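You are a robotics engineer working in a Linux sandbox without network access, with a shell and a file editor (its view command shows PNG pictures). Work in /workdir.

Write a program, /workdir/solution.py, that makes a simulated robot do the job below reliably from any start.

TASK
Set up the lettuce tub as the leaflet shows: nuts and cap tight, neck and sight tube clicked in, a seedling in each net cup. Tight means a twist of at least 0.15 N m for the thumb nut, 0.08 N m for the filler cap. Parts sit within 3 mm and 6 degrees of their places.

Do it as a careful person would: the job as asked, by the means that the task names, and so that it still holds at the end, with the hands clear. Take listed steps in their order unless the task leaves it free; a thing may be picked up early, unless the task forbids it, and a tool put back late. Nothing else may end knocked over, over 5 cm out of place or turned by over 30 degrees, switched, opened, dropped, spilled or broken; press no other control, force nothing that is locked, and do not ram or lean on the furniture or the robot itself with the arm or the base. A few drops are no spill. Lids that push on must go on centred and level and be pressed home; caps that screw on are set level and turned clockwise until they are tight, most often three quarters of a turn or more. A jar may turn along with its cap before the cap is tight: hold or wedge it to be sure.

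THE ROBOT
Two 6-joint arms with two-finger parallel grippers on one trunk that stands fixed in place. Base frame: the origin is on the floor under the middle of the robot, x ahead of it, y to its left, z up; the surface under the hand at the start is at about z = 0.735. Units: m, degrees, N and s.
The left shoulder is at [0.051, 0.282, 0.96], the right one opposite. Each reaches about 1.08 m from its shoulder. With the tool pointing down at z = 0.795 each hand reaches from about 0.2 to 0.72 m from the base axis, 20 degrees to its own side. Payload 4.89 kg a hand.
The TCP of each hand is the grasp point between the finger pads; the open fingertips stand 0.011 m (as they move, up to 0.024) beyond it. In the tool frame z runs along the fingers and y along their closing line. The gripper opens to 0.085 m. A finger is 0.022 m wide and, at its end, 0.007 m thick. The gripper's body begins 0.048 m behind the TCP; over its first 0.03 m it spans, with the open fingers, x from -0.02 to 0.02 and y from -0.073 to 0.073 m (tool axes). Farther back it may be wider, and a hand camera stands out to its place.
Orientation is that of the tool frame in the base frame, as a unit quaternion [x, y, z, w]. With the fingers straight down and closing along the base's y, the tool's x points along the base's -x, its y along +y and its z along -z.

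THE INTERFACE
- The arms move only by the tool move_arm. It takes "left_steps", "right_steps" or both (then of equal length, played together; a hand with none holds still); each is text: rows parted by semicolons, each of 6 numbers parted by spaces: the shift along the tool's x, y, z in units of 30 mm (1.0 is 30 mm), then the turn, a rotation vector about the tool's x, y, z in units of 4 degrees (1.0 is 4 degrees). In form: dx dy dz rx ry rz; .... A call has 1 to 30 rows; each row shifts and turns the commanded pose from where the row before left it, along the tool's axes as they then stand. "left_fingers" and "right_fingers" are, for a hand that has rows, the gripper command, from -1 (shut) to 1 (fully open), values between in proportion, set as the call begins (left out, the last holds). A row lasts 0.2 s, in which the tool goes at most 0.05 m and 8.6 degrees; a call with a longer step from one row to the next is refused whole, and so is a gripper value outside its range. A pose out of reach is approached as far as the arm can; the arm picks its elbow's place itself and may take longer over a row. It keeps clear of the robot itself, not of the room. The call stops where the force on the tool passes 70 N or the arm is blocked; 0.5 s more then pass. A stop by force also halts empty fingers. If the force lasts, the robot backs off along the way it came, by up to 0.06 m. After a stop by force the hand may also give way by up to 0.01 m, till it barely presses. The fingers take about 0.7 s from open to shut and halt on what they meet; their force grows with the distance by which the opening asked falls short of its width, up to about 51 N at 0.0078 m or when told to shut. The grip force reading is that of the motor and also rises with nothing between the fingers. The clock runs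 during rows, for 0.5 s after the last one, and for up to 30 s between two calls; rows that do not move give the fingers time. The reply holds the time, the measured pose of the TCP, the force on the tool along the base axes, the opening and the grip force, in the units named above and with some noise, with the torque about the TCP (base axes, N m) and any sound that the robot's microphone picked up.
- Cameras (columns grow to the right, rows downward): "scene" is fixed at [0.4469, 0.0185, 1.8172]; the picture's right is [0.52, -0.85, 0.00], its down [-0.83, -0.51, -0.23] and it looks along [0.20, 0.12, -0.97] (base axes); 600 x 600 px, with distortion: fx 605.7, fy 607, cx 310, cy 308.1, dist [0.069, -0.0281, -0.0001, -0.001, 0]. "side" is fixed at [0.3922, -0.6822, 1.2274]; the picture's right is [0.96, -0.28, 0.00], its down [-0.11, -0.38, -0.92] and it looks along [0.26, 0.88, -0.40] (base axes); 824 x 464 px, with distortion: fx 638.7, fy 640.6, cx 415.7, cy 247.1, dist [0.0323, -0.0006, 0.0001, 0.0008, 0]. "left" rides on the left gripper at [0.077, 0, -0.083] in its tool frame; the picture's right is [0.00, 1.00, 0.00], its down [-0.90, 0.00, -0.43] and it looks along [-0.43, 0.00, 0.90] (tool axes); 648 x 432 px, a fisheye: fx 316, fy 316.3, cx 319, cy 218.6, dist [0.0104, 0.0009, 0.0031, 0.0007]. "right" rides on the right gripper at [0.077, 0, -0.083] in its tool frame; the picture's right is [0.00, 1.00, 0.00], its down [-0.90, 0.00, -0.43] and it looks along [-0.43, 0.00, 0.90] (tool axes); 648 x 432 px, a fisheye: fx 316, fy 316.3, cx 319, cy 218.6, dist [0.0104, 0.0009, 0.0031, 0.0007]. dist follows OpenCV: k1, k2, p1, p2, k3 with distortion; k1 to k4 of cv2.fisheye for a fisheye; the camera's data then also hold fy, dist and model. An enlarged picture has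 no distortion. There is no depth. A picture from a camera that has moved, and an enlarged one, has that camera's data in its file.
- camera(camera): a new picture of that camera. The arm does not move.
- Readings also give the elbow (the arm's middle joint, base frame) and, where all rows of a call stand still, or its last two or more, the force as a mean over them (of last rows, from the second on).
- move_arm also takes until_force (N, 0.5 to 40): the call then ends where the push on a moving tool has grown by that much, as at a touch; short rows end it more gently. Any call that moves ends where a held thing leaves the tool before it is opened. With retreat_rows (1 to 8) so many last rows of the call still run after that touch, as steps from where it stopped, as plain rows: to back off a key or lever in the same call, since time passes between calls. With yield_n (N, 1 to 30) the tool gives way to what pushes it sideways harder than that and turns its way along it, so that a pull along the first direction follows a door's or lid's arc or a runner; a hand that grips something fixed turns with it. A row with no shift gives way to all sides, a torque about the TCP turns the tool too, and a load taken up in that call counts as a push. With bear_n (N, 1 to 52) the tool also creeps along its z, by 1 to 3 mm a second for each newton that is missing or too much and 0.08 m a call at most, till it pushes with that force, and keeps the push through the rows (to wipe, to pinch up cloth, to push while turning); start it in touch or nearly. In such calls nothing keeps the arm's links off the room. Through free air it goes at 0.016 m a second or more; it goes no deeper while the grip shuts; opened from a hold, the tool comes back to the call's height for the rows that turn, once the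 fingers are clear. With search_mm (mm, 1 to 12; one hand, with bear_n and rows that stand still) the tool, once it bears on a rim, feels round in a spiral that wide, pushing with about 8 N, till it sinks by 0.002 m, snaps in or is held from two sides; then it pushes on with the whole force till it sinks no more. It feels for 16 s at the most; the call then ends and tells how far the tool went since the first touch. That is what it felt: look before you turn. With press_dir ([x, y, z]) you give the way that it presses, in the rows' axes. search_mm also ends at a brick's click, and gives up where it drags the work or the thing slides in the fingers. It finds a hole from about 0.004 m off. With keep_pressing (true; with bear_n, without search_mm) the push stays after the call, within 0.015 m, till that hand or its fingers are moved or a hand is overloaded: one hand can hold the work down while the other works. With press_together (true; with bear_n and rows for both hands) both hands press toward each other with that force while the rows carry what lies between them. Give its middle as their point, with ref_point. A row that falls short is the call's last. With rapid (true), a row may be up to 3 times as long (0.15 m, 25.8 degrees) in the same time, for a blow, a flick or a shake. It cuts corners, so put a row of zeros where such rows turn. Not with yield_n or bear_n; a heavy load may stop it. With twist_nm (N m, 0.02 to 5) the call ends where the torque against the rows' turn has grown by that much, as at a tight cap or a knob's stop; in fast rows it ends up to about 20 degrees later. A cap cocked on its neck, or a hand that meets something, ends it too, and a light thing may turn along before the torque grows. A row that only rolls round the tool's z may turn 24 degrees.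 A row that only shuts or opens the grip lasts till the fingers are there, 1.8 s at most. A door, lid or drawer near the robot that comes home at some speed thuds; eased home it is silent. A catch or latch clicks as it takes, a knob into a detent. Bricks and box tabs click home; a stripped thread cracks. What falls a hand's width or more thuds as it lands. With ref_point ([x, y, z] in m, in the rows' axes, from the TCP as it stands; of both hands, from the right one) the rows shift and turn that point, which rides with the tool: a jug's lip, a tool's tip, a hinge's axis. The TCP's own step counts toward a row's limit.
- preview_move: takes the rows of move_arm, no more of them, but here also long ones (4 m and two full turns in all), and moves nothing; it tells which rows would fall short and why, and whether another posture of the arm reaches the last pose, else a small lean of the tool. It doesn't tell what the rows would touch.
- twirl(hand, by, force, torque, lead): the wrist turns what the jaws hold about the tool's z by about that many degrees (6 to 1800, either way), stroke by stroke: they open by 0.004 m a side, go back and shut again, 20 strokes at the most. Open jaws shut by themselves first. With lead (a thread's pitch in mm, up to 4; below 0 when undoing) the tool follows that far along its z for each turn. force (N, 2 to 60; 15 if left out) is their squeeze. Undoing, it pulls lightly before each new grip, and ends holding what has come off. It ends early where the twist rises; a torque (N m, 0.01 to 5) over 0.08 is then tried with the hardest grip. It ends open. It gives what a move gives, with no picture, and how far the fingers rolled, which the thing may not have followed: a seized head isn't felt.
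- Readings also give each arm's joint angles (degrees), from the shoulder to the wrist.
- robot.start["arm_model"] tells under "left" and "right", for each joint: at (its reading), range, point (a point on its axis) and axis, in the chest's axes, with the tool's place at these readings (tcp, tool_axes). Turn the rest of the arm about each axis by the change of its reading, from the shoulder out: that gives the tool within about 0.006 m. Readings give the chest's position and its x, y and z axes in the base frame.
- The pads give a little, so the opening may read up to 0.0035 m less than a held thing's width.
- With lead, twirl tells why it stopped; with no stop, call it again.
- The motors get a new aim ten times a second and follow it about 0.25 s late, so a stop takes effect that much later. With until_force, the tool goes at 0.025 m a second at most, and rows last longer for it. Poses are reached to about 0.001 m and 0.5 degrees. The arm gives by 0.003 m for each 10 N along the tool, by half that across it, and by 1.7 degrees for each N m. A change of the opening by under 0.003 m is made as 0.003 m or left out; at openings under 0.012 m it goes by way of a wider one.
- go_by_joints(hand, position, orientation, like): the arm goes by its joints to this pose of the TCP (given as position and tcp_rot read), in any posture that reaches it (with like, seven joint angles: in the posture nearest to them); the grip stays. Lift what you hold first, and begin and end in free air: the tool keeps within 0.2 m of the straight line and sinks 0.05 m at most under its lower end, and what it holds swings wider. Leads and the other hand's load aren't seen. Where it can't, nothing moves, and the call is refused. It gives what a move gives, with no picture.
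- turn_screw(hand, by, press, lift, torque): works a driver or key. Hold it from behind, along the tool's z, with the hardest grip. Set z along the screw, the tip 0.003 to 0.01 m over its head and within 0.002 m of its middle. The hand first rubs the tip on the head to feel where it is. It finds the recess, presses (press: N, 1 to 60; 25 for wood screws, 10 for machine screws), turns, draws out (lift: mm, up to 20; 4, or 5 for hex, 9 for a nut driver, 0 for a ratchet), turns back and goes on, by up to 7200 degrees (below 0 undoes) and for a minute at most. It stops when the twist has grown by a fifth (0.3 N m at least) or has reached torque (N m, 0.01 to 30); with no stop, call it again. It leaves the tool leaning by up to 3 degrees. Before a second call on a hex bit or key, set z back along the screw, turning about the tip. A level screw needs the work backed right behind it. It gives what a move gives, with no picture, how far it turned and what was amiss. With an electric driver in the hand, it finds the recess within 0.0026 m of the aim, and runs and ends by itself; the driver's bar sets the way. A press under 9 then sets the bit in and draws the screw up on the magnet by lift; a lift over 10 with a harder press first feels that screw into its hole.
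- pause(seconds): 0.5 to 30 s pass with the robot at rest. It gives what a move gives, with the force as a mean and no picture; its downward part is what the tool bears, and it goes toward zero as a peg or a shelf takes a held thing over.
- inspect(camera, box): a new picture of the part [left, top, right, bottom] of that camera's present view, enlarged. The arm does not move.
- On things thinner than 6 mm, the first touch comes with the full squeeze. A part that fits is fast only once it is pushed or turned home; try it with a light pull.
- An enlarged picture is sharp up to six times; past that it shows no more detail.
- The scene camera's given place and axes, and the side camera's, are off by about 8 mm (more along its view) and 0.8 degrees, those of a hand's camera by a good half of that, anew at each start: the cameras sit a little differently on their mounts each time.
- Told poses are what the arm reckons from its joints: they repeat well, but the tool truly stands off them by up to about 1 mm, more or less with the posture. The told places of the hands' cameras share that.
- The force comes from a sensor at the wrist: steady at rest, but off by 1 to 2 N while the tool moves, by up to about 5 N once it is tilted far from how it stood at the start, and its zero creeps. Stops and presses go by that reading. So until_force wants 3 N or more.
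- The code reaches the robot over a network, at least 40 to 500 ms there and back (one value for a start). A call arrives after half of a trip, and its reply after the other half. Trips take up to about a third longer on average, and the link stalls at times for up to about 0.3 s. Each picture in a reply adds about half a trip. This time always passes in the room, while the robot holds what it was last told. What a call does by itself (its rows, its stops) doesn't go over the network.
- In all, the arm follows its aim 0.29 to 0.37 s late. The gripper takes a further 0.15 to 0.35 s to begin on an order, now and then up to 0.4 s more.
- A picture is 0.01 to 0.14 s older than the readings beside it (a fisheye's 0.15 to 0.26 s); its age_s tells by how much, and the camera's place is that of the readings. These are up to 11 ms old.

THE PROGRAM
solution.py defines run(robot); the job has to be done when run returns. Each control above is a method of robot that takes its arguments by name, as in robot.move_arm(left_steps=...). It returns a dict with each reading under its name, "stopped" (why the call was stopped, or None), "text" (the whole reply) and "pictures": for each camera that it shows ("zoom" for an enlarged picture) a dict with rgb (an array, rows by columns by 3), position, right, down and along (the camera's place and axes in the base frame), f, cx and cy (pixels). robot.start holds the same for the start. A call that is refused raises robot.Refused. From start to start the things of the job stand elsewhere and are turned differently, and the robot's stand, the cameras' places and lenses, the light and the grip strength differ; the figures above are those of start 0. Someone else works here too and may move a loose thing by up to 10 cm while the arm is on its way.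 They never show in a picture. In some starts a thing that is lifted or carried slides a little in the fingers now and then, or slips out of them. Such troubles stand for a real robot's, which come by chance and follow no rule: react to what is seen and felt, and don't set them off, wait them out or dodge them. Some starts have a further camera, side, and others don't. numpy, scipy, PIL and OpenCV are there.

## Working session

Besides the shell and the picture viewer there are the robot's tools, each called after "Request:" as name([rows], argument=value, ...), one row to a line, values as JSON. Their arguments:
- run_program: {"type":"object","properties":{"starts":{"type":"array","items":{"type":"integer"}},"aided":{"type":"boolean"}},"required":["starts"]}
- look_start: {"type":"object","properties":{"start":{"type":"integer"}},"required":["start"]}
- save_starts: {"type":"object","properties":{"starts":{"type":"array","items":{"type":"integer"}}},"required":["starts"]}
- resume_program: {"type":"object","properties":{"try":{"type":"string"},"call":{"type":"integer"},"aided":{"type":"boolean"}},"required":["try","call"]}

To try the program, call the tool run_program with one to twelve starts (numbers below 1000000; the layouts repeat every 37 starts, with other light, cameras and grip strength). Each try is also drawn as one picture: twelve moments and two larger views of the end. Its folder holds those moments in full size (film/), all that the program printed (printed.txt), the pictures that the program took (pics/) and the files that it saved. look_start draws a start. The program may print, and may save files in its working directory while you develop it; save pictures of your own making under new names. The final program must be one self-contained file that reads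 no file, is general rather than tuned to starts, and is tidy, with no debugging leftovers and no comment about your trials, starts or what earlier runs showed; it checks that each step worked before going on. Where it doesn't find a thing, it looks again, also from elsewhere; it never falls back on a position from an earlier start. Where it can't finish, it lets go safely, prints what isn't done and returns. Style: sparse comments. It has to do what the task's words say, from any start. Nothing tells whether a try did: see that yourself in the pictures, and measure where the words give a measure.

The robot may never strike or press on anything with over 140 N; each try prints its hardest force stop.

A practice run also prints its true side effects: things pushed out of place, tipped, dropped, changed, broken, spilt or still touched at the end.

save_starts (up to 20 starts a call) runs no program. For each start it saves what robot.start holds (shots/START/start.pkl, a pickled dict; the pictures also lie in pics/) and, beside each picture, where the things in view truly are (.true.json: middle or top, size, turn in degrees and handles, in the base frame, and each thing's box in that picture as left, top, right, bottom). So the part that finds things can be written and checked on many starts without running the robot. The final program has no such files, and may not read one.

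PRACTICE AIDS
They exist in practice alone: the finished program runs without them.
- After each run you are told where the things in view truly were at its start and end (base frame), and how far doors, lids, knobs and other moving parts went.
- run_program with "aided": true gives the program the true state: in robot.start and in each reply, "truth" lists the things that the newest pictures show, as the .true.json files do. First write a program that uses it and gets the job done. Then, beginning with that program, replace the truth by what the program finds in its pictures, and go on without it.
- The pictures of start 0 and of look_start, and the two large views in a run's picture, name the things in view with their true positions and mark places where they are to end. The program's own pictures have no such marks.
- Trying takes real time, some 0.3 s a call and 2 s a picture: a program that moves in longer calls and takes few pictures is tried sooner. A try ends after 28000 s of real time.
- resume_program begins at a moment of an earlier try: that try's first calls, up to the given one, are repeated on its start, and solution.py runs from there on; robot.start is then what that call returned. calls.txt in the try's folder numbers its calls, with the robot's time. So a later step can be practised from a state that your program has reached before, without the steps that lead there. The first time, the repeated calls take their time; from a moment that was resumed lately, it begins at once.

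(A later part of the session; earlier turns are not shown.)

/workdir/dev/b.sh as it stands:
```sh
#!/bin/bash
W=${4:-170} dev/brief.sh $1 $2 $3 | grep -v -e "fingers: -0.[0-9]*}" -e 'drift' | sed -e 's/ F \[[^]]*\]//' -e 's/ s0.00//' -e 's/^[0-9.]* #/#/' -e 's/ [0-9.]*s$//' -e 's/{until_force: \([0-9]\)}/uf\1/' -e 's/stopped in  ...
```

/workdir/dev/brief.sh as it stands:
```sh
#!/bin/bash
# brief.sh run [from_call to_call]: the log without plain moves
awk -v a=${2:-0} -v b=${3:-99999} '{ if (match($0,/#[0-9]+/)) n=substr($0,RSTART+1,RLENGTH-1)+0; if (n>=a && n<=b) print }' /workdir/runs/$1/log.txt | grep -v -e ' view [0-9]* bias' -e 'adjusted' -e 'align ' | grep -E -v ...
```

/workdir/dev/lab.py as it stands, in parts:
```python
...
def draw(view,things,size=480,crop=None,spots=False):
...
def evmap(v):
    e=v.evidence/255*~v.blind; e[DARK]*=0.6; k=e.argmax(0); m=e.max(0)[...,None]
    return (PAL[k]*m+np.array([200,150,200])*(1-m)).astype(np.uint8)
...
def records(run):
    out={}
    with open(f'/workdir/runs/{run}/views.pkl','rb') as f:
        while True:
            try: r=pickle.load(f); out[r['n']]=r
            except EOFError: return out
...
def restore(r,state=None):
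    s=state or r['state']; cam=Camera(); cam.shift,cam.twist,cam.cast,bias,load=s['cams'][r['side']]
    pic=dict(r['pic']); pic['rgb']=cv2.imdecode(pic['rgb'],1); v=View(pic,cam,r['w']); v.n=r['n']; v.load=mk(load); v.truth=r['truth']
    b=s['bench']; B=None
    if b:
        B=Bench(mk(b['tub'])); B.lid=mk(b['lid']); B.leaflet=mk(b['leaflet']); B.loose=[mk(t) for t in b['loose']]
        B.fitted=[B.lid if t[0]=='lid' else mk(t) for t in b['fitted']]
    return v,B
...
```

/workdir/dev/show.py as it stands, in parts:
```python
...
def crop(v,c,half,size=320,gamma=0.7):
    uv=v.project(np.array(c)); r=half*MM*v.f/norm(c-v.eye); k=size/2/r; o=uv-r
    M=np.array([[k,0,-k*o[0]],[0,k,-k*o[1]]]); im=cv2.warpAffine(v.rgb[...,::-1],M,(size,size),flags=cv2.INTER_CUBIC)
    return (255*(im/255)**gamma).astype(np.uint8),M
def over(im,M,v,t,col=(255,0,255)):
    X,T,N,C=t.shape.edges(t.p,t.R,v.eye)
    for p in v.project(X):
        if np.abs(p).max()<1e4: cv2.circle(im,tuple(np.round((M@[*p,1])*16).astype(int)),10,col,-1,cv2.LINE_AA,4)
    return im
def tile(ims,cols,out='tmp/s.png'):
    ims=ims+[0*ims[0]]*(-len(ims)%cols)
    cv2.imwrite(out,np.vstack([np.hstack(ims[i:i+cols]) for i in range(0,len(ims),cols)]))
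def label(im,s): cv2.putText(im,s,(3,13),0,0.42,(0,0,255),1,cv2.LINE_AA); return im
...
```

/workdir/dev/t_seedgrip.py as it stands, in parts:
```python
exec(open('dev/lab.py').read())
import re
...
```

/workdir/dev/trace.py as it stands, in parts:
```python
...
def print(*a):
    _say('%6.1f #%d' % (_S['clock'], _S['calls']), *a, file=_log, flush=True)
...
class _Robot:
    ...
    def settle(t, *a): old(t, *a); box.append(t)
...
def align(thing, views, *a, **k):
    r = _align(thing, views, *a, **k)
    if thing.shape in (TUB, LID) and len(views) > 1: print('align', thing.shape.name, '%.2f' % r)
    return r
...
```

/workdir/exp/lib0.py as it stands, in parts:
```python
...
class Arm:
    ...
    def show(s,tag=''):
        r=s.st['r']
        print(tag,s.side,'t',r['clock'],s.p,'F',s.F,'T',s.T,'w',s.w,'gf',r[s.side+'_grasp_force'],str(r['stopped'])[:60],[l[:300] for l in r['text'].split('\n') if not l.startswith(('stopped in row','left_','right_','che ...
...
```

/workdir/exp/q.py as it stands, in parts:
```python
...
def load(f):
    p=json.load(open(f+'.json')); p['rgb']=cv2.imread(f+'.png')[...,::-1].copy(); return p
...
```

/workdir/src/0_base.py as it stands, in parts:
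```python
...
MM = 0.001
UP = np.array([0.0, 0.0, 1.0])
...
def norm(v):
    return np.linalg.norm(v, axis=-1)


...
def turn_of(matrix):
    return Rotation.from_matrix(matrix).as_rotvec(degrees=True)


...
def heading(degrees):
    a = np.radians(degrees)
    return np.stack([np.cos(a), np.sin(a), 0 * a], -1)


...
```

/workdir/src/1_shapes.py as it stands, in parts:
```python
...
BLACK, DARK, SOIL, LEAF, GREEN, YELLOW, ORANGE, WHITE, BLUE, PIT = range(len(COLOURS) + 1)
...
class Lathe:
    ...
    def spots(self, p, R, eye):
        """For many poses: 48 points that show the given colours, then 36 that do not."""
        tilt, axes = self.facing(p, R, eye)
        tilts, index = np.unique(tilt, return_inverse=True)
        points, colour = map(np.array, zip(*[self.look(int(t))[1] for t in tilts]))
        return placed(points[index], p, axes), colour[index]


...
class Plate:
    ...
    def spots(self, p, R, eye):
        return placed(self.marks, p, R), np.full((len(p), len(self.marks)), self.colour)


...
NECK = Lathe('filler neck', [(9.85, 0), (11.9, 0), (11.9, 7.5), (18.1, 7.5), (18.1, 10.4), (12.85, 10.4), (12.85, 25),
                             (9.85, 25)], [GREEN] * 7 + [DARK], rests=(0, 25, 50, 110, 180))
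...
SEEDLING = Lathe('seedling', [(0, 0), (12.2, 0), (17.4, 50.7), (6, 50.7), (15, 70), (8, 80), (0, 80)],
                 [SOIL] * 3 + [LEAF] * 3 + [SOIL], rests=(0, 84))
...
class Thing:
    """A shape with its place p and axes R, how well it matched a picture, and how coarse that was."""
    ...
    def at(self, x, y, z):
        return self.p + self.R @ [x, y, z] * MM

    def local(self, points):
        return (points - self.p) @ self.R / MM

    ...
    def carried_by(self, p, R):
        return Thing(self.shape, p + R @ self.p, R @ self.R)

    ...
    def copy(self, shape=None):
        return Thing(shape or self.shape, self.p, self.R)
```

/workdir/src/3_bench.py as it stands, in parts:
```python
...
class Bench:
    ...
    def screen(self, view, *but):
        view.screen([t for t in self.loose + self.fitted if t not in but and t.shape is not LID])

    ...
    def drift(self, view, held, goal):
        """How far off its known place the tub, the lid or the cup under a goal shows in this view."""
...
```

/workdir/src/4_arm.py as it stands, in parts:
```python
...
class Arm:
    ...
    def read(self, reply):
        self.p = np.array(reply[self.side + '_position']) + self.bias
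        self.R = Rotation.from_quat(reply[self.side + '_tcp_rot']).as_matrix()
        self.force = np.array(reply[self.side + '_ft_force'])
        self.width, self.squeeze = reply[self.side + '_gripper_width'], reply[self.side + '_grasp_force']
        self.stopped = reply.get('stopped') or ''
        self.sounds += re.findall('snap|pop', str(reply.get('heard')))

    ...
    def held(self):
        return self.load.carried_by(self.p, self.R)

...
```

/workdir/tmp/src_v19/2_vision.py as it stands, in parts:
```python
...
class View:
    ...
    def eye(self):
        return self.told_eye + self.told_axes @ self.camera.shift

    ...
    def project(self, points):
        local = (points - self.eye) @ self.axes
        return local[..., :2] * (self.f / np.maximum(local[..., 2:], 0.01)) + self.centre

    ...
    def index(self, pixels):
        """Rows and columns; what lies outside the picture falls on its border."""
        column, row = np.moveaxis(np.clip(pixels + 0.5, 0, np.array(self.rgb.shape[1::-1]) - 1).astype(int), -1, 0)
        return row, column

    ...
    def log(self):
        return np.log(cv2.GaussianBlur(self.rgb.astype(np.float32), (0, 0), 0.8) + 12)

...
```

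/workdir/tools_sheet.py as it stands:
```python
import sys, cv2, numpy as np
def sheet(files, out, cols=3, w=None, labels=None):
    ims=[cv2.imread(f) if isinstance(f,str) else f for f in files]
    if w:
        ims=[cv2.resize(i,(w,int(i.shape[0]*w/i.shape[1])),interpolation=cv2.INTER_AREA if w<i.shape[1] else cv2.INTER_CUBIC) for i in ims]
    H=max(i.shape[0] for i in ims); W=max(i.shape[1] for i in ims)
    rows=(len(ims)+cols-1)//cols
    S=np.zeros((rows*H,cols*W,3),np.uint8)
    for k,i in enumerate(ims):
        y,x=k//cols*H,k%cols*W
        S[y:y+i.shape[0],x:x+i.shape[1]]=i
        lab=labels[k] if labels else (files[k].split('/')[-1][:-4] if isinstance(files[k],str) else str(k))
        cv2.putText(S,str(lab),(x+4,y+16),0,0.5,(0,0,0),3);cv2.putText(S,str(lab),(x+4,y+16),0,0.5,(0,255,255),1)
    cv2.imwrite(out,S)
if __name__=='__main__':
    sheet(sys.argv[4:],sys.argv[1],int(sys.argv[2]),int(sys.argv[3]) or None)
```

```bash
cd /workdir && cat > dev/t_tmp.py <<'E'
exec(open('dev/show.py').read().split("if __name__")[0])
R=records('020_start1')
v,B=restore(R[190]); print([(B.tub.local(np.array(t['centre'])).round().tolist(),t['tilt']) for t in R[190]['truth'] if 'seed' in t['name']])
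v,B=restore(R[16]); print('start',[(B.tub.local(np.array(t['centre'])).round().tolist(),t['tilt']) for t in json.load(open('shots/1/pics/000_scene.true.json'))['things'] if 'seed' in t['name']])
ims=[]
for n in (190,191,212,213,457,458,177,178):
    v,B=restore(R[n]); im,M=crop(v,R[n]['centre'],70,320); ims.append(label(im,str(n)))
for n in (7,8,9,10):
    v,B=restore(R[n]); ims.append(label(cv2.resize(v.rgb[...,::-1],(320,320)),str(n)))
tile(ims,4)
E
python3 dev/t_tmp.py; grep -v '^        ' runs/020_start1/log.txt | grep -e 'examine seedl' -e 'examine lid' -e 'align lid' | head -12 | sed -e 's/  */ /g' | cut -c1-150
```

```text
[([-48.0, 26.0, 16.0], 0), ([45.0, 25.0, 16.0], 0), ([44.0, 89.0, 16.0], 0), ([-48.0, 87.0, 16.0], 0), ([44.0, -36.0, 16.0], 0), ([116.0, -34.0, -29.0], 0)]
start [([167.0, 176.0, -29.0], 0), ([169.0, 107.0, -29.0], 0), ([170.0, 38.0, -29.0], 0), ([170.0, -32.0, -29.0], 0), ([169.0, -103.0, -29.0], 0), ([116.0, -34.0, -29.0], 0)]
 62.2 #38 align lid 0.18
 132.9 #67 align lid 0.62
 132.9 #67 examine lid@[-19.4 277.4 -52.6] t0 s0.60 -> lid@[ 41.5 280.1 -51.8] t1 s0.98 [25, 26]
 182.7 #90 align lid 0.75
 182.7 #90 examine lid@[ 42.5 280.7 -53.7] t0 s0.54 -> lid@[ 55.9 302.5 -52.1] t1 s1.00 [30, 31]
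 221.8 #109 align lid 0.57
1599.4 #565 examine seedling@[168.7 36.3 -70. ] t0 s0.90 -> seedling@[169.4 37.3 -70. ] t0 s0.84 [152, 153]
1647.0 #590 examine seedling@[167.9 107.2 -70. ] t0 s0.82 -> seedling@[167.9 107.2 -70. ] t0 s0.82 [159, 160]
1690.0 #613 examine seedling@[ 172.1 -103.4 -70. ] t0 s0.84 -> seedling@[ 171.3 -103.1 -70. ] t0 s0.73 [164, 165]
1742.0 #637 examine seedling@[171.6 -32.3 -70. ] t0 s0.80 -> seedling@[170.4 -33.4 -70. ] t0 s0.78 [169, 170]
1787.2 #659 examine seedling@[116.1 -33.4 -70. ] t0 s0.56 -> None [174, 175]
1796.4 #665 examine seedling@[143. 210.9 -54.7] t88 s0.89 -> seedling@[142.7 214. -56.9] t86 s0.56 [177, 178]
```

View /workdir/tmp/s.png

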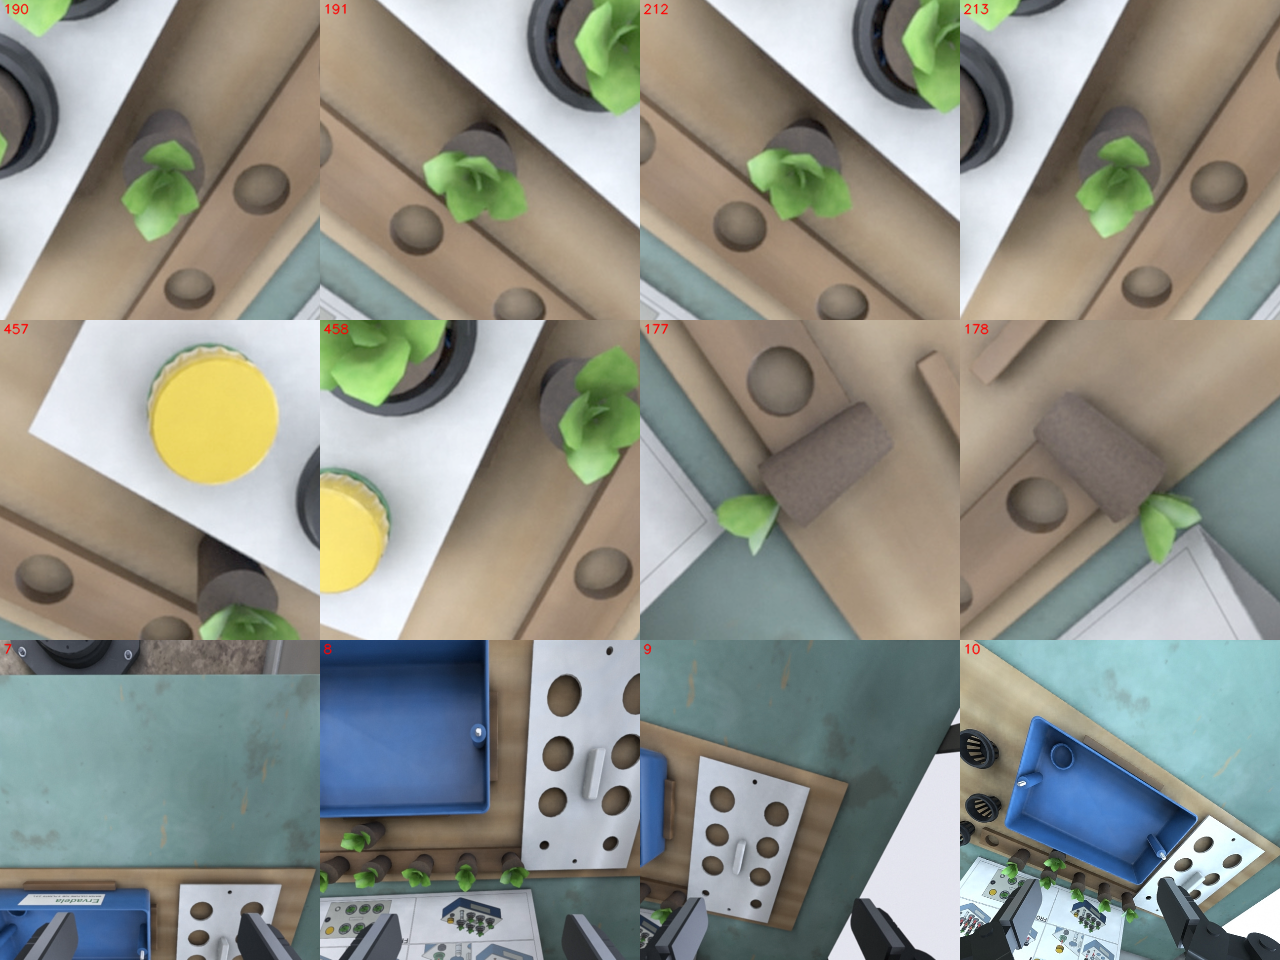

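```bash
cd /workdir && dev/brief.sh 020_start1 60 112 | cut -c1-200; cat dev/t_ev.py; cat > dev/t_soil.py <<'E'
# chroma of true seedling plugs and of the board beside them, per run
exec(open('dev/lab.py').read())
for run in sys.argv[1:]:
    R=records(run); rows=[]
    for n,r in R.items():
        if not r['state']['bench'] or n<17 or not r['truth']: continue
        T=[t for t in r['truth'] if 'seedl' in t['name'] and t['tilt']<3 and t['centre'][2]<0.8 and norm(np.array(t['centre'])-r['centre'])<0.012]
        if not T: continue
        v,B=restore(r); t=Thing(SEEDLING,np.array(T[0]['centre'])-0.042*UP,np.eye(3))
        pts,col=SEEDLING.spots(t.p[None],t.R[None],v.eye); m=col[0,:48]==SOIL; idx=v.index(v.project(pts[0,:48][m]))
        lg=v.log()-v.camera.cast; l=lg.mean(-1); l=l-np.percentile(l[~v.blind][::7],70)
        red,blue=(lg[...,0]-lg[...,1])[idx],(lg[...,2]-lg[...,1])[idx]; c,s,_=heading(-43)
        rows.append((r['side']=='left',np.median(c*red+s*blue),np.median(c*blue-s*red),np.median(l[idx]),v.evidence[SOIL][idx].mean()/255))
    rows=np.array(rows)
    for side in (0,1):
        x=rows[rows[:,0]==side] if len(rows) else []
        if len(x): print(run,'RL'[side],len(x),'along',np.percentile(x[:,1],[0,50,100]).round(2),'across',np.percentile(x[:,2],[0,50,100]).round(2),'light',np.percentile(x[:,3],[0,50,100]).round(1),'ev',np.percentile(x[:,4],[0,50,100]).round(2))
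E
python3 dev/t_soil.py 020_start{1,2,3,5,8,9,10} 019_start{0,6,7,11} 018_start4
```

```text
119.5 #60 inplace float@[ -49.5 -100.1 -66.5] t0 s0.85 [ 2.49 -0.16 -0. ] True view 23
132.9 #67 examine lid@[-19.4 277.4 -52.6] t0 s0.60 -> lid@[ 41.5 280.1 -51.8] t1 s0.98 [25, 26]
132.9 #67 plan lid@[ 41.5 280.1 -51.8] t1 s0.98 0 -> left lean 0 width 12 open 32 cost 1.3 lid@[ 0. -0. 6.] t0 s0.00 0.0s
#68 move l 7 {fingers: -0.25} [ 42.1 279.8 30.8] F [0. 0. 0.] w31.9 g0.1 
136.4 #69 confirm lid@[ 42.5 280.7 -53.7] t0 s0.54 [ 1. 0.57 -1.92] shows 0.44
#71 move l 17 {until_force: 5} [ 42.2 280.6 -26.1] F [-0. 1. 1.] w31.9 g0.1 
#72 move l 1 {fingers: -1.0} [ 42. 280.6 -26. ] F [-0. 0. 2.] w12.0 g50.7 
#77 move l 8 {until_force: 4} [ 0.1 0.4 53.7] F [-0. -0. -1.] w12.0 g50.2 
#78 move l 13 {until_force: 4} [ 0.1 0.4 49.9] F [ 0. 0. -1.] w12.0 g50.3 TOUCH r3
#79 move l 8 {bear_n: 8, search_mm: 4} [ 1.2 -1.1 42.4] F [-0. 1. 0.] w12.0 g50.8 stopped in row 8 (left hand): it sank and bears again, or is held from two the left tool went since the first touch: [
161.4 #79 Trying again: the lid did not go in.
#82 move l 15 {until_force: 3} [ 41.6 280.7 -0. ] F [-1. 1. 2.] w12.0 g50.8 TOUCH r4
#83 move l 1 {fingers: -0.25} [ 41.9 280.5 -0.6] F [-0. 1. 1.] w32.5 g0.1 
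182.7 #90 examine lid@[ 42.5 280.7 -53.7] t0 s0.54 -> lid@[ 55.9 302.5 -52.1] t1 s1.00 [30, 31]
182.7 #90 plan lid@[ 55.9 302.5 -52.1] t1 s1.00 0 -> left lean 0 width 12 open 32 cost 1.3 lid@[ 0. -0. 6.] t0 s0.00 0.0s
#91 move l 6 {fingers: -0.25} [ 56.3 302.6 29.7] F [-0. 1. 0.] w32.5 g0.2 
185.7 #92 confirm lid@[ 56. 302.5 -53.7] t0 s0.63 [ 0.11 -0.02 -1.59] shows 0.58
#93 move l 16 {until_force: 5} [ 56.5 302.1 -26.5] F [0. 0. 1.] w32.5 g0.0 
#94 move l 1 {fingers: -1.0} [ 56.5 302.1 -26.5] F [-1. 1. 5.] w12.0 g51.2 
#99 move l 8 {until_force: 4} [ 0.5 0.1 53.2] F [ 0. 0. -1.] w12.0 g50.5 
#103 move l 13 {until_force: 4} [-0.2 -0.5 33.8] F [ 0. 0. -1.] w12.0 g50.4 TOUCH r12
#104 move l 1 {fingers: -0.25} [ 0. -0.5 34.1] F [0. 0. 1.] w31.9 g0.0 
exec(open('dev/show.py').read().split("if __name__")[0])
ims=[]
for a in sys.argv[1:]:
    if '_start' in a: run=a; R=records(a); last=R[max(R)]['state']; continue
    r=R[int(a)]; st=dict(r['state']); st['cams']=last['cams']; v,B=restore(r,st)
    ims+=[label(cv2.resize(v.rgb[...,::-1],(320,320),interpolation=cv2.INTER_AREA),run[9:]+':'+a),cv2.resize(evmap(v),(320,320),interpolation=cv2.INTER_AREA)]
tile(ims,4)
020_start1 R 1 along [0.24 0.24 0.24] across [-0. -0. -0.] light [-0.9 -0.9 -0.9] ev [0.76 0.76 0.76]
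020_start1 L 132 along [0.12 0.15 0.26] across [-0.02  0.01  0.02] light [-1.1 -1.  -0.4] ev [0.55 0.74 0.94]
020_start2 R 1 along [0.22 0.22 0.22] across [-0.01 -0.01 -0.01] light [-0.8 -0.8 -0.8] ev [0.58 0.58 0.58]
020_start2 L 17 along [0.18 0.19 0.23] across [-0.02  0.    0.01] light [-0.9 -0.7 -0.3] ev [0.45 0.76 0.91]
020_start3 L 48 along [0.19 0.21 0.24] across [-0.03 -0.    0.01] light [-0.8 -0.7 -0.3] ev [0.1  0.52 0.91]
020_start5 R 35 along [0.22 0.25 0.27] across [-0.02 -0.01 -0.  ] light [-1.2 -1.  -0.9] ev [0.64 0.73 0.84]
020_start5 L 13 along [0.21 0.23 0.27] across [-0.01 -0.01  0.01] light [-1.4 -1.  -0.9] ev [0.57 0.75 0.88]
020_start8 L 18 along [0.17 0.19 0.22] across [-0.04 -0.01  0.  ] light [-0.9 -0.7 -0.4] ev [0.29 0.63 0.97]
020_start9 L 18 along [0.19 0.21 0.26] across [-0.02  0.    0.01] light [-0.9 -0.8 -0.6] ev [0.54 0.75 0.87]
020_start10 L 18 along [0.14 0.19 0.22] across [-0.01  0.01  0.02] light [-1.  -0.7 -0.3] ev [0.42 0.72 0.88]
019_start0 L 21 along [0.19 0.23 0.26] across [-0.08 -0.01  0.  ] light [-1.1 -0.9 -0.6] ev [0.44 0.78 0.89]
019_start6 R 1 along [0.28 0.28 0.28] across [-0.01 -0.01 -0.01] light [-0.7 -0.7 -0.7] ev [0.49 0.49 0.49]
019_start6 L 23 along [0.18 0.2  0.23] across [-0.04 -0.    0.01] light [-0.9 -0.8 -0.4] ev [0.23 0.66 0.91]
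019_start7 L 18 along [0.2  0.23 0.27] across [-0.02 -0.    0.01] light [-1.1 -0.9 -0.6] ev [0.55 0.75 0.89]
019_start11 R 3 along [0.2  0.21 0.25] across [-0.01 -0.01  0.  ] light [-0.8 -0.7 -0.7] ev [0.58 0.66 0.91]
019_start11 L 15 along [0.16 0.19 0.24] across [-0.01  0.01  0.01] light [-0.9 -0.7 -0.3] ev [0.39 0.76 0.86]
018_start4 L 18 along [0.19 0.21 0.25] across [-0.01  0.    0.01] light [-0.9 -0.8 -0.5] ev [0.54 0.75 0.92]
```

```bash
cd /workdir && for f in runs/018_start4 runs/019_start* runs/020_start*; do echo -n "$(basename $f): "; awk '/plan lid/{on=1} on&&/w1[0-9]\.[0-9] g[345]/&&(/until_force/||/bear_n/){s=$0; sub(/.*\} /,"",s); split(s,a,"F"); printf "%s%s%s ", (/bear_n/?"S":""), a[1], (/stopped/?"!":"")} /align lid/&&on&&n++>=0{if(s){print ""; exit}}' $f/log.txt | sed -e 's/  */ /g' | cut -c1-200; done; python3 dev/t_ev.py 020_start1 190 191 177 178 8 9
```

```text
018_start4: [-0.3 -0.2 52.5] [ 0.2 -0. 33.5] ! 
019_start0: [ 0.8 -0.7 52.5] [-0.4 -0.4 33.3] ! 
019_start1: [-0. 0.6 52.8] [-0. -0.7 50.7] ! S[ 0.2 -0.8 33.9] ! 
019_start10: [-0.6 -0.2 52.7] [ 0.4 -0.1 33.3] ! 
019_start11: [ 0.2 0.3 52.8] [-0. 0.3 33.4] ! 
019_start2: [ 0.2 0.4 53. ] [ 0.3 0.6 34.1] ! 
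019_start3: [ 0.3 -0.2 53. ] [ 0.8 -0.2 33.8] ! 
019_start5: [ 0.3 -0.5 51.9] [ 0.6 0.3 32.6] ! 
019_start6: [ 0.2 -0.5 52.3] [ 0.4 -0.6 36.5] ! 
019_start7: [-0.5 -0.5 53.2] [-0.1 -0.2 34.2] ! 
019_start8: [ 0.9 0.2 53.4] [-0.2 0.6 50.9] ! S[-0. -0.4 34.5] ! 
019_start9: [-0. 0.6 51.7] [ 0.3 0.4 33.3] ! 
020_start1: [ 0.1 0.4 53.7] [ 0.1 0.4 49.9] ! S[ 1.2 -1.1 42.4] ! [ 41.6 280.7 -0. ] ! 
020_start10: [ 0.6 1. 53.1] [-0.2 0.3 33.1] ! 
020_start2: [-0.1 -0.2 53.6] [-0.4 0. 33.7] ! 
020_start3: [ 0.6 -0.1 53.4] [ 0.3 -0.6 34.4] ! 
020_start5: [ 0.3 0.3 53.9] [ 0.4 0.5 48.3] ! S[ 0.5 0.5 31.8] ! 
020_start8: [ 0.7 0.5 53. ] [-0.2 0.6 32.7] ! 
020_start9: [ 0.2 0.6 53.5] [ 0.3 0.2 50.1] ! S[ 0.1 -1.8 32.5] Traceback (most recent call last):
  File "/workdir/dev/t_ev.py", line 6, in <module>
    ims+=[label(cv2.resize(v.rgb[...,::-1],(320,320),interpolation=cv2.INTER_AREA),run[9:]+':'+a),cv2.resize(evmap(v),(320,320),interpolation=cv2.INTER_AREA)]
                                                                                                             ~~~~~^^^
  File "<string>", line 41, in evmap
IndexError: index 9 is out of bounds for axis 0 with size 9
```

```bash
cd /workdir && sed -i 's/e=v.evidence\/255/e=v.evidence[:9]\/255/' dev/lab.py && python3 dev/t_ev.py 020_start1 190 191 177 178 8 9; dev/b.sh 020_start5 205 275 200 | grep -v 'plan .*t[0-9]* s0.00' ; echo; dev/b.sh 020_start1 235 300 200 | grep -v 'plan .* 1 ->'
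```

```text
#206 examine neck@[ 124.3 -369.8 -69.9] t0 s0.87 -> neck@[ 124.3 -369.8 -69.9] t0 s0.87 [54, 55]
#206 plan neck@[ 124.3 -369.8 -69.9] t0 s0.87 0 -> right lean 0 width 26 open 39 cost 1.5 neck@[ 52.6 -99.8 -1.5] t0
#208 confirm neck@[ 124. -370.1 -69.9] t0 s0.92 [-0.28 -0.3 -0. ] shows 1.00
#211 move r 1 {fingers: -1.0} [ 123.9 -370.5 -32.1] w26.9 g39.7 
#214 load neck@[ 52.4 -100. 16.1] t1 s0.78 [-0.27 -0.23 1.09] [-0.05 1.2 -0.02] shows 0.85 view 57
#217 move r 11 uf4 [ 50.5 -103.2 43.9] w26.9 g39.4 TOUCH r7
#218 move r 8 {bear_n: 8, search_mm: 4} [ 57.8 -100.6 39.7] w26.9 g39.8 the right tool went since the first touch: [0.0075, 0.0024, -0.0039]
#218 Trying again: the filler neck did not go in.
#221 move r 15 uf3 [ 124.7 -370.2 -30.4] w26.9 g39.6 TOUCH r11
#229 examine neck@[ 119.4 -368.8 -69.9] t0 s0.79 -> neck@[ 119.4 -369. -69.9] t0 s0.92 [59, 60]
#229 plan neck@[ 119.4 -369. -69.9] t0 s0.92 0 -> right lean 0 width 26 open 39 cost 1.5 neck@[ 52.6 -99.8 -1.5] t0
#231 confirm neck@[ 119.2 -369.3 -69.9] t0 s0.93 [-0.13 -0.27 -0. ] shows 1.00
#236 move r 1 {fingers: -1.0} [ 119.1 -369.3 -31.6] w26.9 g39.8 
#239 load neck@[ 53. -99.5 16.4] t1 s0.78 [-0.18 -0.3 0.65] [-0.06 1.36 -0.01] shows 0.85 view 62
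#245 move r 11 uf4 [ 51.7 -103.5 44. ] w26.9 g40.4 TOUCH r7
#246 move r 8 {bear_n: 8, search_mm: 4} [ 58.3 -102.7 39.4] w26.5 g40.2 the right tool went since the first touch: [0.0065, 0.0009, -0.0045]
#246 Trying again: the filler neck did not go in.
#249 move r 14 uf3 [ 119. -369.2 -30.4] w26.5 g39.9 TOUCH r11
#257 examine neck@[ 113.8 -370.8 -69.9] t0 s0.84 -> neck@[ 113.6 -371. -69.9] t0 s0.90 [64, 65]
#257 plan neck@[ 113.6 -371. -69.9] t0 s0.90 0 -> right lean 0 width 26 open 39 cost 1.5 neck@[ 52.6 -99.8 -1.5] t0
#259 confirm neck@[ 113.6 -371.4 -69.9] t0 s0.90 [ 0.01 -0.4 -0. ] shows 1.00
#261 move r 1 {fingers: -1.0} [ 113.8 -371.1 -31.5] w26.9 g39.9 
#264 load neck@[ 51.8 -100.1 17. ] t1 s0.78 [-0.59 -0.27 0.76] [ 0.01 1.03 -0.06] shows 0.83 view 67
#267 move r 11 uf4 [ 52.3 -103. 44.3] w26.5 g39.4 TOUCH r7
#268 move r 8 {bear_n: 8, search_mm: 4} [ 55.5 -103.3 38. ] w25.5 g40.0 the right tool went since the first touch: [0.0028, -0.0002, -0.0061]
#269 move r 8 {bear_n: 50} [ 54.4 -102.8 32.8] w25.5 g40.3 HEARD snap
#275 examine cap@[-130.4 -216.9 -79. ] t0 s0.88 -> cap@[-128.1 -217.4 -71.2] t24 s0.98 [68, 69]
#275 plan cap@[-128.1 -217.4 -71.2] t24 s0.98 0 -> right lean 0 width 35 open 48 cost 2.2 cap@[-205. 120. -79.] t0

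#235 examine tube@[-205. 120. -79.] t0 s1.00 -> tube@[-205.9 120.6 -79. ] t0 s0.91 [63, 64]
#235 plan tube@[-205.9 120.6 -79. ] t0 s0.91 0 -> left lean 0 width 18 open 31 cost 2.2 tube@[-53.1 -98.7 0.1] t0
#238 confirm tube@[-206.2 121.2 -79. ] t0 s0.85 [-0.32 0.56 -0. ] shows 1.00
#242 move l 1 {fingers: -1.0} [-206.3 120.8 -23.6] w17.7 g50.9 
#248 move l 10 uf4 [-53.7 -99.9 56.3] w17.7 g51.1 TOUCH r10
#249 move l 8 {bear_n: 50} [ -52.1 -100.4 36.5] w17.3 g50.7 HEARD snap
#256 examine neck@[ 92.6 -378.7 -70. ] t0 s0.88 -> neck@[ 92.8 -379.7 -70. ] t0 s0.88 [67, 68]
#256 plan neck@[ 92.8 -379.7 -70. ] t0 s0.88 0 -> right lean 0 width 26 open 39 cost 1.8 neck@[ 50.9 -100. -1.5] t0
#258 confirm neck@[ 92.4 -380. -70. ] t0 s0.89 [-0.47 -0.25 -0. ] shows 1.00
#266 move r 1 {fingers: -1.0} [ 93.2 -380. -32. ] w26.8 g50.7 
#269 load neck@[ 50.9 -100. 18. ] t1 s0.79 [-0.03 -0.53 1.03] [-0.1 1.33 -0.02] shows 0.83 view 70
#272 move r 11 uf4 [ 49.9 -100.2 43.8] w26.8 g50.4 TOUCH r7
#273 move r 8 {bear_n: 8, search_mm: 4} [ 58.7 -94.8 39.8] w26.4 g50.3 the right tool went since the first touch: [0.0088, 0.0053, -0.0042]
#273 Trying again: the filler neck did not go in.
#276 move r 15 uf3 [ 92.1 -380.2 -30.5] w26.4 g50.8 TOUCH r12
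#284 examine neck@[ 89.8 -374. -70. ] t0 s0.81 -> neck@[ 89.4 -374.7 -70. ] t0 s0.92 [72, 73]
#284 plan neck@[ 89.4 -374.7 -70. ] t0 s0.92 0 -> right lean 0 width 26 open 39 cost 1.8 neck@[ 50.9 -100. -1.5] t0
#286 confirm neck@[ 89.7 -375. -70. ] t0 s0.90 [ 0.3 -0.37 -0. ] shows 1.00
#288 move r 1 {fingers: -1.0} [ 89.8 -375. -32.3] w26.8 g51.0 
#291 load neck@[ 51.3 -100.3 16.4] t1 s0.78 [-0.62 -0.53 1.05] [-0.08 0.73 -0.02] shows 0.83 view 75
#294 move r 11 uf4 [ 51.7 -99.2 44. ] w26.8 g50.6 TOUCH r7
#295 move r 8 {bear_n: 8, search_mm: 4} [ 54.5 -99.8 38. ] w26.8 g50.9 it sank and bears again, or is held from two the right tool went since the first tou
#296 move r 8 {bear_n: 50} [ 54.1 -99.5 33.7] w26.8 g50.4 HEARD snap
```

```bash
cd /workdir && cat > dev/t_ins.py <<'E'
# insertions of a shape: goal, drift, touch, search, press
import re,sys,glob
shape=sys.argv[1]
for run in sys.argv[2:]:
  for f in sorted(glob.glob(f'runs/{run}*/log.txt')):
    L=open(f).read().split('\n'); cur=None; goal=''
    for i,l in enumerate(L):
        l=re.sub(' +',' ',l).replace('[ ','[')
        if ' plan ' in l and '-> None' not in l: cur=l.split(' plan ')[1].split('@')[0]; goal=l.split('@')[-1].split(']')[0]+']'; hand=l.split('-> ')[1][0]
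        if ' drift ' in l and cur==shape:
            s=f"{f[5:-8].replace('_start','/')} {hand} goal{goal} dr{l.split('drift ')[1][:-5]}"; adj=''
            for x in L[i+1:i+30]:
                x=re.sub(' +',' ',x).replace('[ ','[')
                if ' move ' not in x: 
                    if 'Trying' in x: s+=' FAIL'; break
                    continue
                pos=re.search(r'\[[-0-9. ]*\] F',x).group(0)[:-2]
                if 'until_force' in x and 'stopped' in x: s+=' T'+pos
                if 'search_mm' in x: s+=' S'+pos+('h' if 'sank' in x else '')
                elif 'bear_n' in x: s+=' P'+pos+('snap' if 'snap' in x else '')
                if 'fingers' in x: break
            print(s)
E
python3 dev/t_ins.py neck 018 019 020; python3 dev/t_ins.py tube 020
```

```text
018/4 r goal[52.2 -100.5 -2.5] dr[-0.07 -1.22 P[51.9 -101.6 33. ]snap
019/0 r goal[52.2 -99.7 -2.5] dr[-0.83 0.98  P[52.3 -98.5 33.1]snap
019/1 r goal[53.9 -100.3 -2.5] dr[-0.22 -0.95  T[53.6 -101.5 41. ] S[54.1 -100.8 34.3]h P[54.3 -101.1 33.1]snap
019/11 r goal[52.2 -98.9 -2.5] dr[0.48 0.76 T[53.2 -97.9 41.2] S[53.7 -95.2 35.6]h P[53.8 -95.4 32.6]snap
019/5 r goal[52.3 -99.8 -2.5] dr[-0.59 -0.81 P[53. -101.1 33.1]snap
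019/6 l goal[53.5 -100.3 -2.5] dr[-1.13 -0.54 T[52. -100.9 33.8] P[52.4 -100.4 32.2]snap
019/7 l goal[53.9 -99.3 -2.5] dr[-1.96 -1.99 T[52.3 -101.4 36.1] P[52.8 -101.7 34.4]snap
019/8 r goal[53.7 -100.3 -2.5] dr[1.27 0.9 P[55.6 -98.8 31.7]snap
019/9 l goal[52.9 -99.7 -2.5] dr[-1.09 0.34 P[52.7 -99.4 33. ]snap
020/1 r goal[50.9 -100. -1.5] dr[-0.92 -0.74  T[49.9 -100.2 43.8] S[58.7 -94.8 39.8] FAIL
020/1 r goal[50.9 -100. -1.5] dr[0.55 0.44  T[51.7 -99.2 44. ] S[54.5 -99.8 38. ]h P[54.1 -99.5 33.7]snap
020/10 l goal[51.7 -99.7 -1.5] dr[1.61 1.52  P[54.5 -98.9 32. ]snap
020/2 r goal[50.9 -99.7 -1.5] dr[2.27 2.31 T[53.7 -97.2 38.8] P[54.3 -96.4 33.2]snap
020/3 l goal[52.5 -99.9 -1.5] dr[-0.67 1.86 T[52.7 -98.1 37.4] P[53.7 -98.5 32.5]snap
020/5 r goal[52.6 -99.8 -1.5] dr[-2.04 -3.28  T[50.5 -103.2 43.9] S[57.8 -100.6 39.7] FAIL
020/5 r goal[52.6 -99.8 -1.5] dr[-0.39 -3.28  T[51.7 -103.5 44. ] S[58.3 -102.7 39.4] FAIL
020/5 r goal[52.6 -99.8 -1.5] dr[-0.33 -3.51  T[52.3 -103. 44.3] S[55.5 -103.3 38. ] P[54.4 -102.8 32.8]snap
020/8 r goal[51.4 -99.5 -1.5] dr[2.04 -0.98  T[53.6 -99.8 37.3] P[54.4 -98.9 32.1]snap
020/9 l goal[50.2 -103.6 -1.5] dr[0.76 1.85  P[51.4 -101.8 32.9]snap
020/1 l goal[-53.1 -98.7 0.1] dr[-0.28 -1.45  T[-53.7 -99.9 56.3] P[-52.1 -100.4 36.5]snap
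020/10 r goal[-52.3 -99.4 0.1] dr[0.55 -0.13 T[-51.7 -99.5 61.9] S[-51.1 -99.5 56.9] P[-49.6 -98.8 52.8]snap
020/2 r goal[-53.1 -98.8 0.1] dr[0.82 1.72 T[-52.1 -97. 61.8] S[-49.6 -97.4 57.1]h P[-50.1 -97.5 54.9]snap
020/3 l goal[-51.5 -99.7 0.1] dr[-1. 0.73 T[-52.8 -98.7 57.5] P[-50.6 -99.5 39. ]snap
020/5 r goal[-51.4 -99.5 0.1] dr[-1.32 -3.13  T[-53.2 -102.6 61.1] S[-51.8 -106.3 56.4] P[-51.7 -105. 55.2]snap
020/8 r goal[-52.6 -98.9 0.1] dr[0.74 -0.63  T[-51.8 -99.3 61.9] S[-51.7 -102.3 57.1] P[-51.1 -100.8 55.2]snap
020/9 l goal[-53.8 -101.7 0.1] dr[-0.38 -0.27  T[-54.7 -102.2 61. ] S[-53.4 -100.4 56.2] P[-52.8 -101. 53.3]snap
```

View /workdir/tmp/s.png

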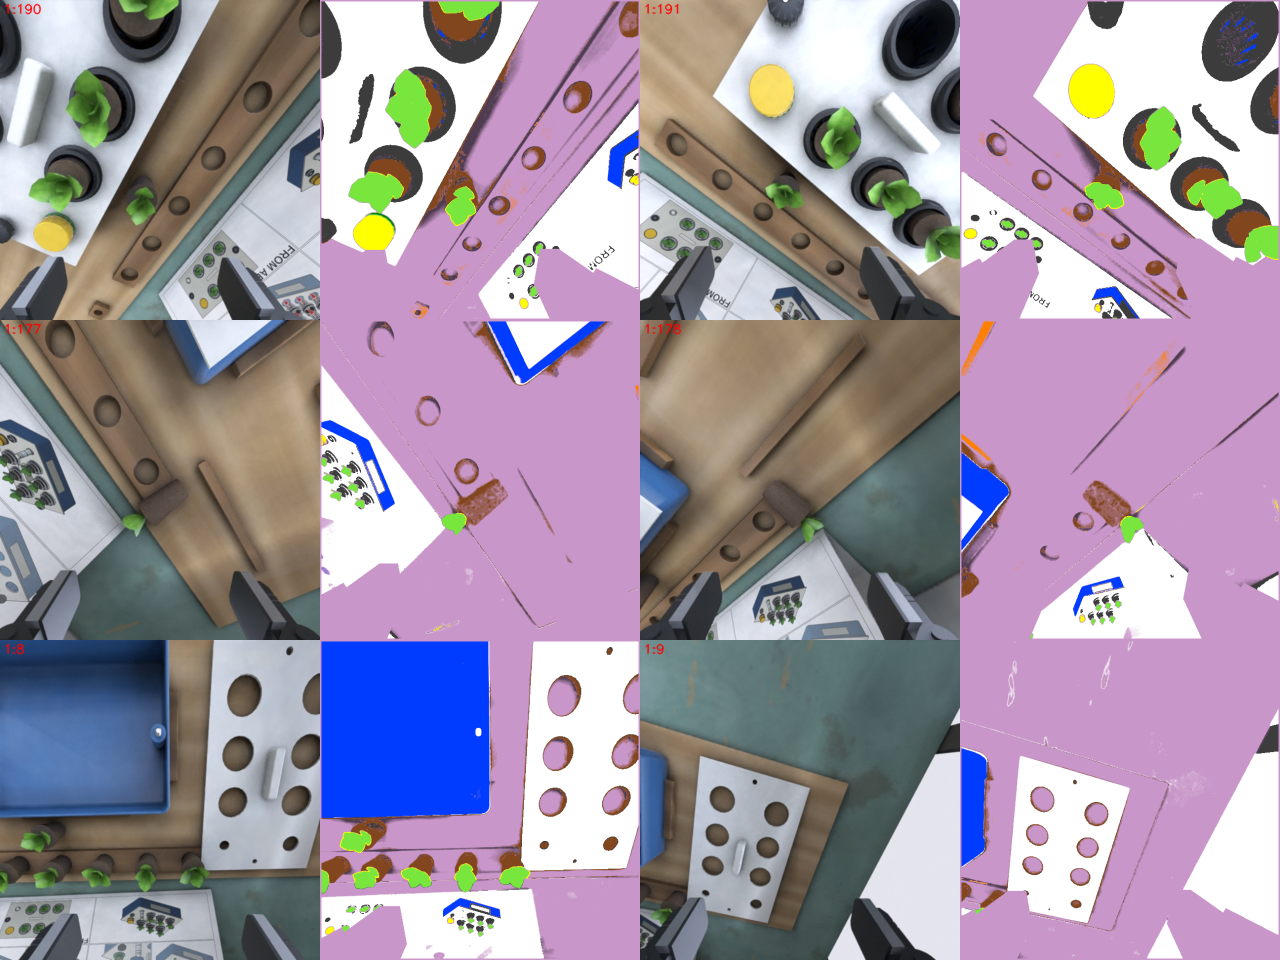

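```bash
cd /workdir && cat > dev/t_tmp.py <<'E'
exec(open('dev/show.py').read().split("if __name__")[0])
ims=[]
for run,ns in (('020_start1',(70,75)),('020_start5',(57,67))):
    R=records(run)
    for n in ns:
        v,B=restore(R[n]); held=v.load.carried_by(v.tool_p,v.tool_R); v.screen([])
        slack=np.array([1.5, 0.3, 1.5, 0.3, 4, 0.3]); h0=held.copy()
        settle(held,[v],slack,v.tool_R); align(held,[v],slack,v.tool_R)
        goal=Thing(NECK,B.lid.at(52,-100,-7.5),B.lid.R); d=B.drift(v,h0,goal); lid=B.lid.copy(); lid.p=lid.p+d
        im,M=crop(v,goal.p+0.02*UP,40,480); over(im,M,v,held); over(im,M,v,lid,(0,0,255)); ims.append(label(im,f'{run} {n}'))
        im=draw(v,[lid,held],480); ims.append(im)
        print(run,n,'tool x',v.tool_R[:,0],'drift',d/MM,'held base',B.tub.local(held.p),'tcp',B.tub.local(v.tool_p),'lid yaw',turn_of(B.lid.R@B.tub.R.T),B.tub.local(B.lid.p))
tile(ims,4); cv2.imwrite('tmp/s.png',cv2.resize(cv2.imread('tmp/s.png'),None,fx=.8,fy=.8,interpolation=cv2.INTER_AREA))
E
python3 dev/t_tmp.py; grep -h "#218 move\|#268 move" runs/020_start5/log.txt | cut -c1-400; grep -E '^(217|218|267|268) ' runs/020_start5/calls.txt
```

```text
020_start1 70 tool x [-0.88 -0.48  0.  ] drift [-0.92 -0.73 -0.  ] held base [  50.9  -100.01   17.98] tcp [ 51.31 -99.37  57.11] lid yaw [ 0.   -0.   -0.72] [0.11 0.67 6.  ]
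020_start1 75 tool x [-0.88 -0.48 -0.01] drift [ 0.55  0.44 -0.  ] held base [  51.34 -100.25   16.34] tcp [ 50.42 -99.98  55.16] lid yaw [ 0.   -0.   -0.72] [0.11 0.67 6.  ]
020_start5 57 tool x [-0.97 -0.24  0.  ] drift [-2.03 -3.27 -0.  ] held base [ 52.44 -99.89  16.07] tcp [ 52.48 -99.65  54.97] lid yaw [ 0.   -0.   -0.14] [0.89 0.37 6.  ]
020_start5 67 tool x [-0.97 -0.25 -0.  ] drift [-0.33 -3.52 -0.  ] held base [  51.8  -100.14   16.95] tcp [ 51.45 -99.85  56.19] lid yaw [ 0.   -0.   -0.14] [0.89 0.37 6.  ]
        #218 move r 8 {'bear_n': 8, 'search_mm': 4} [  57.8 -100.6   39.7] F [ 2. -3.  7.] w26.9 g39.8  the right tool went since the first touch: [0.0075, 0.0024, -0.0039]
        #268 move r 8 {'bear_n': 8, 'search_mm': 4} [  55.5 -103.3   38. ] F [1. 1. 7.] w25.5 g40.0  the right tool went since the first touch: [0.0028, -0.0002, -0.0061]
217 781.5 s move_arm
218 799.0 s move_arm
267 911.2 s move_arm
268 928.7 s move_arm
```

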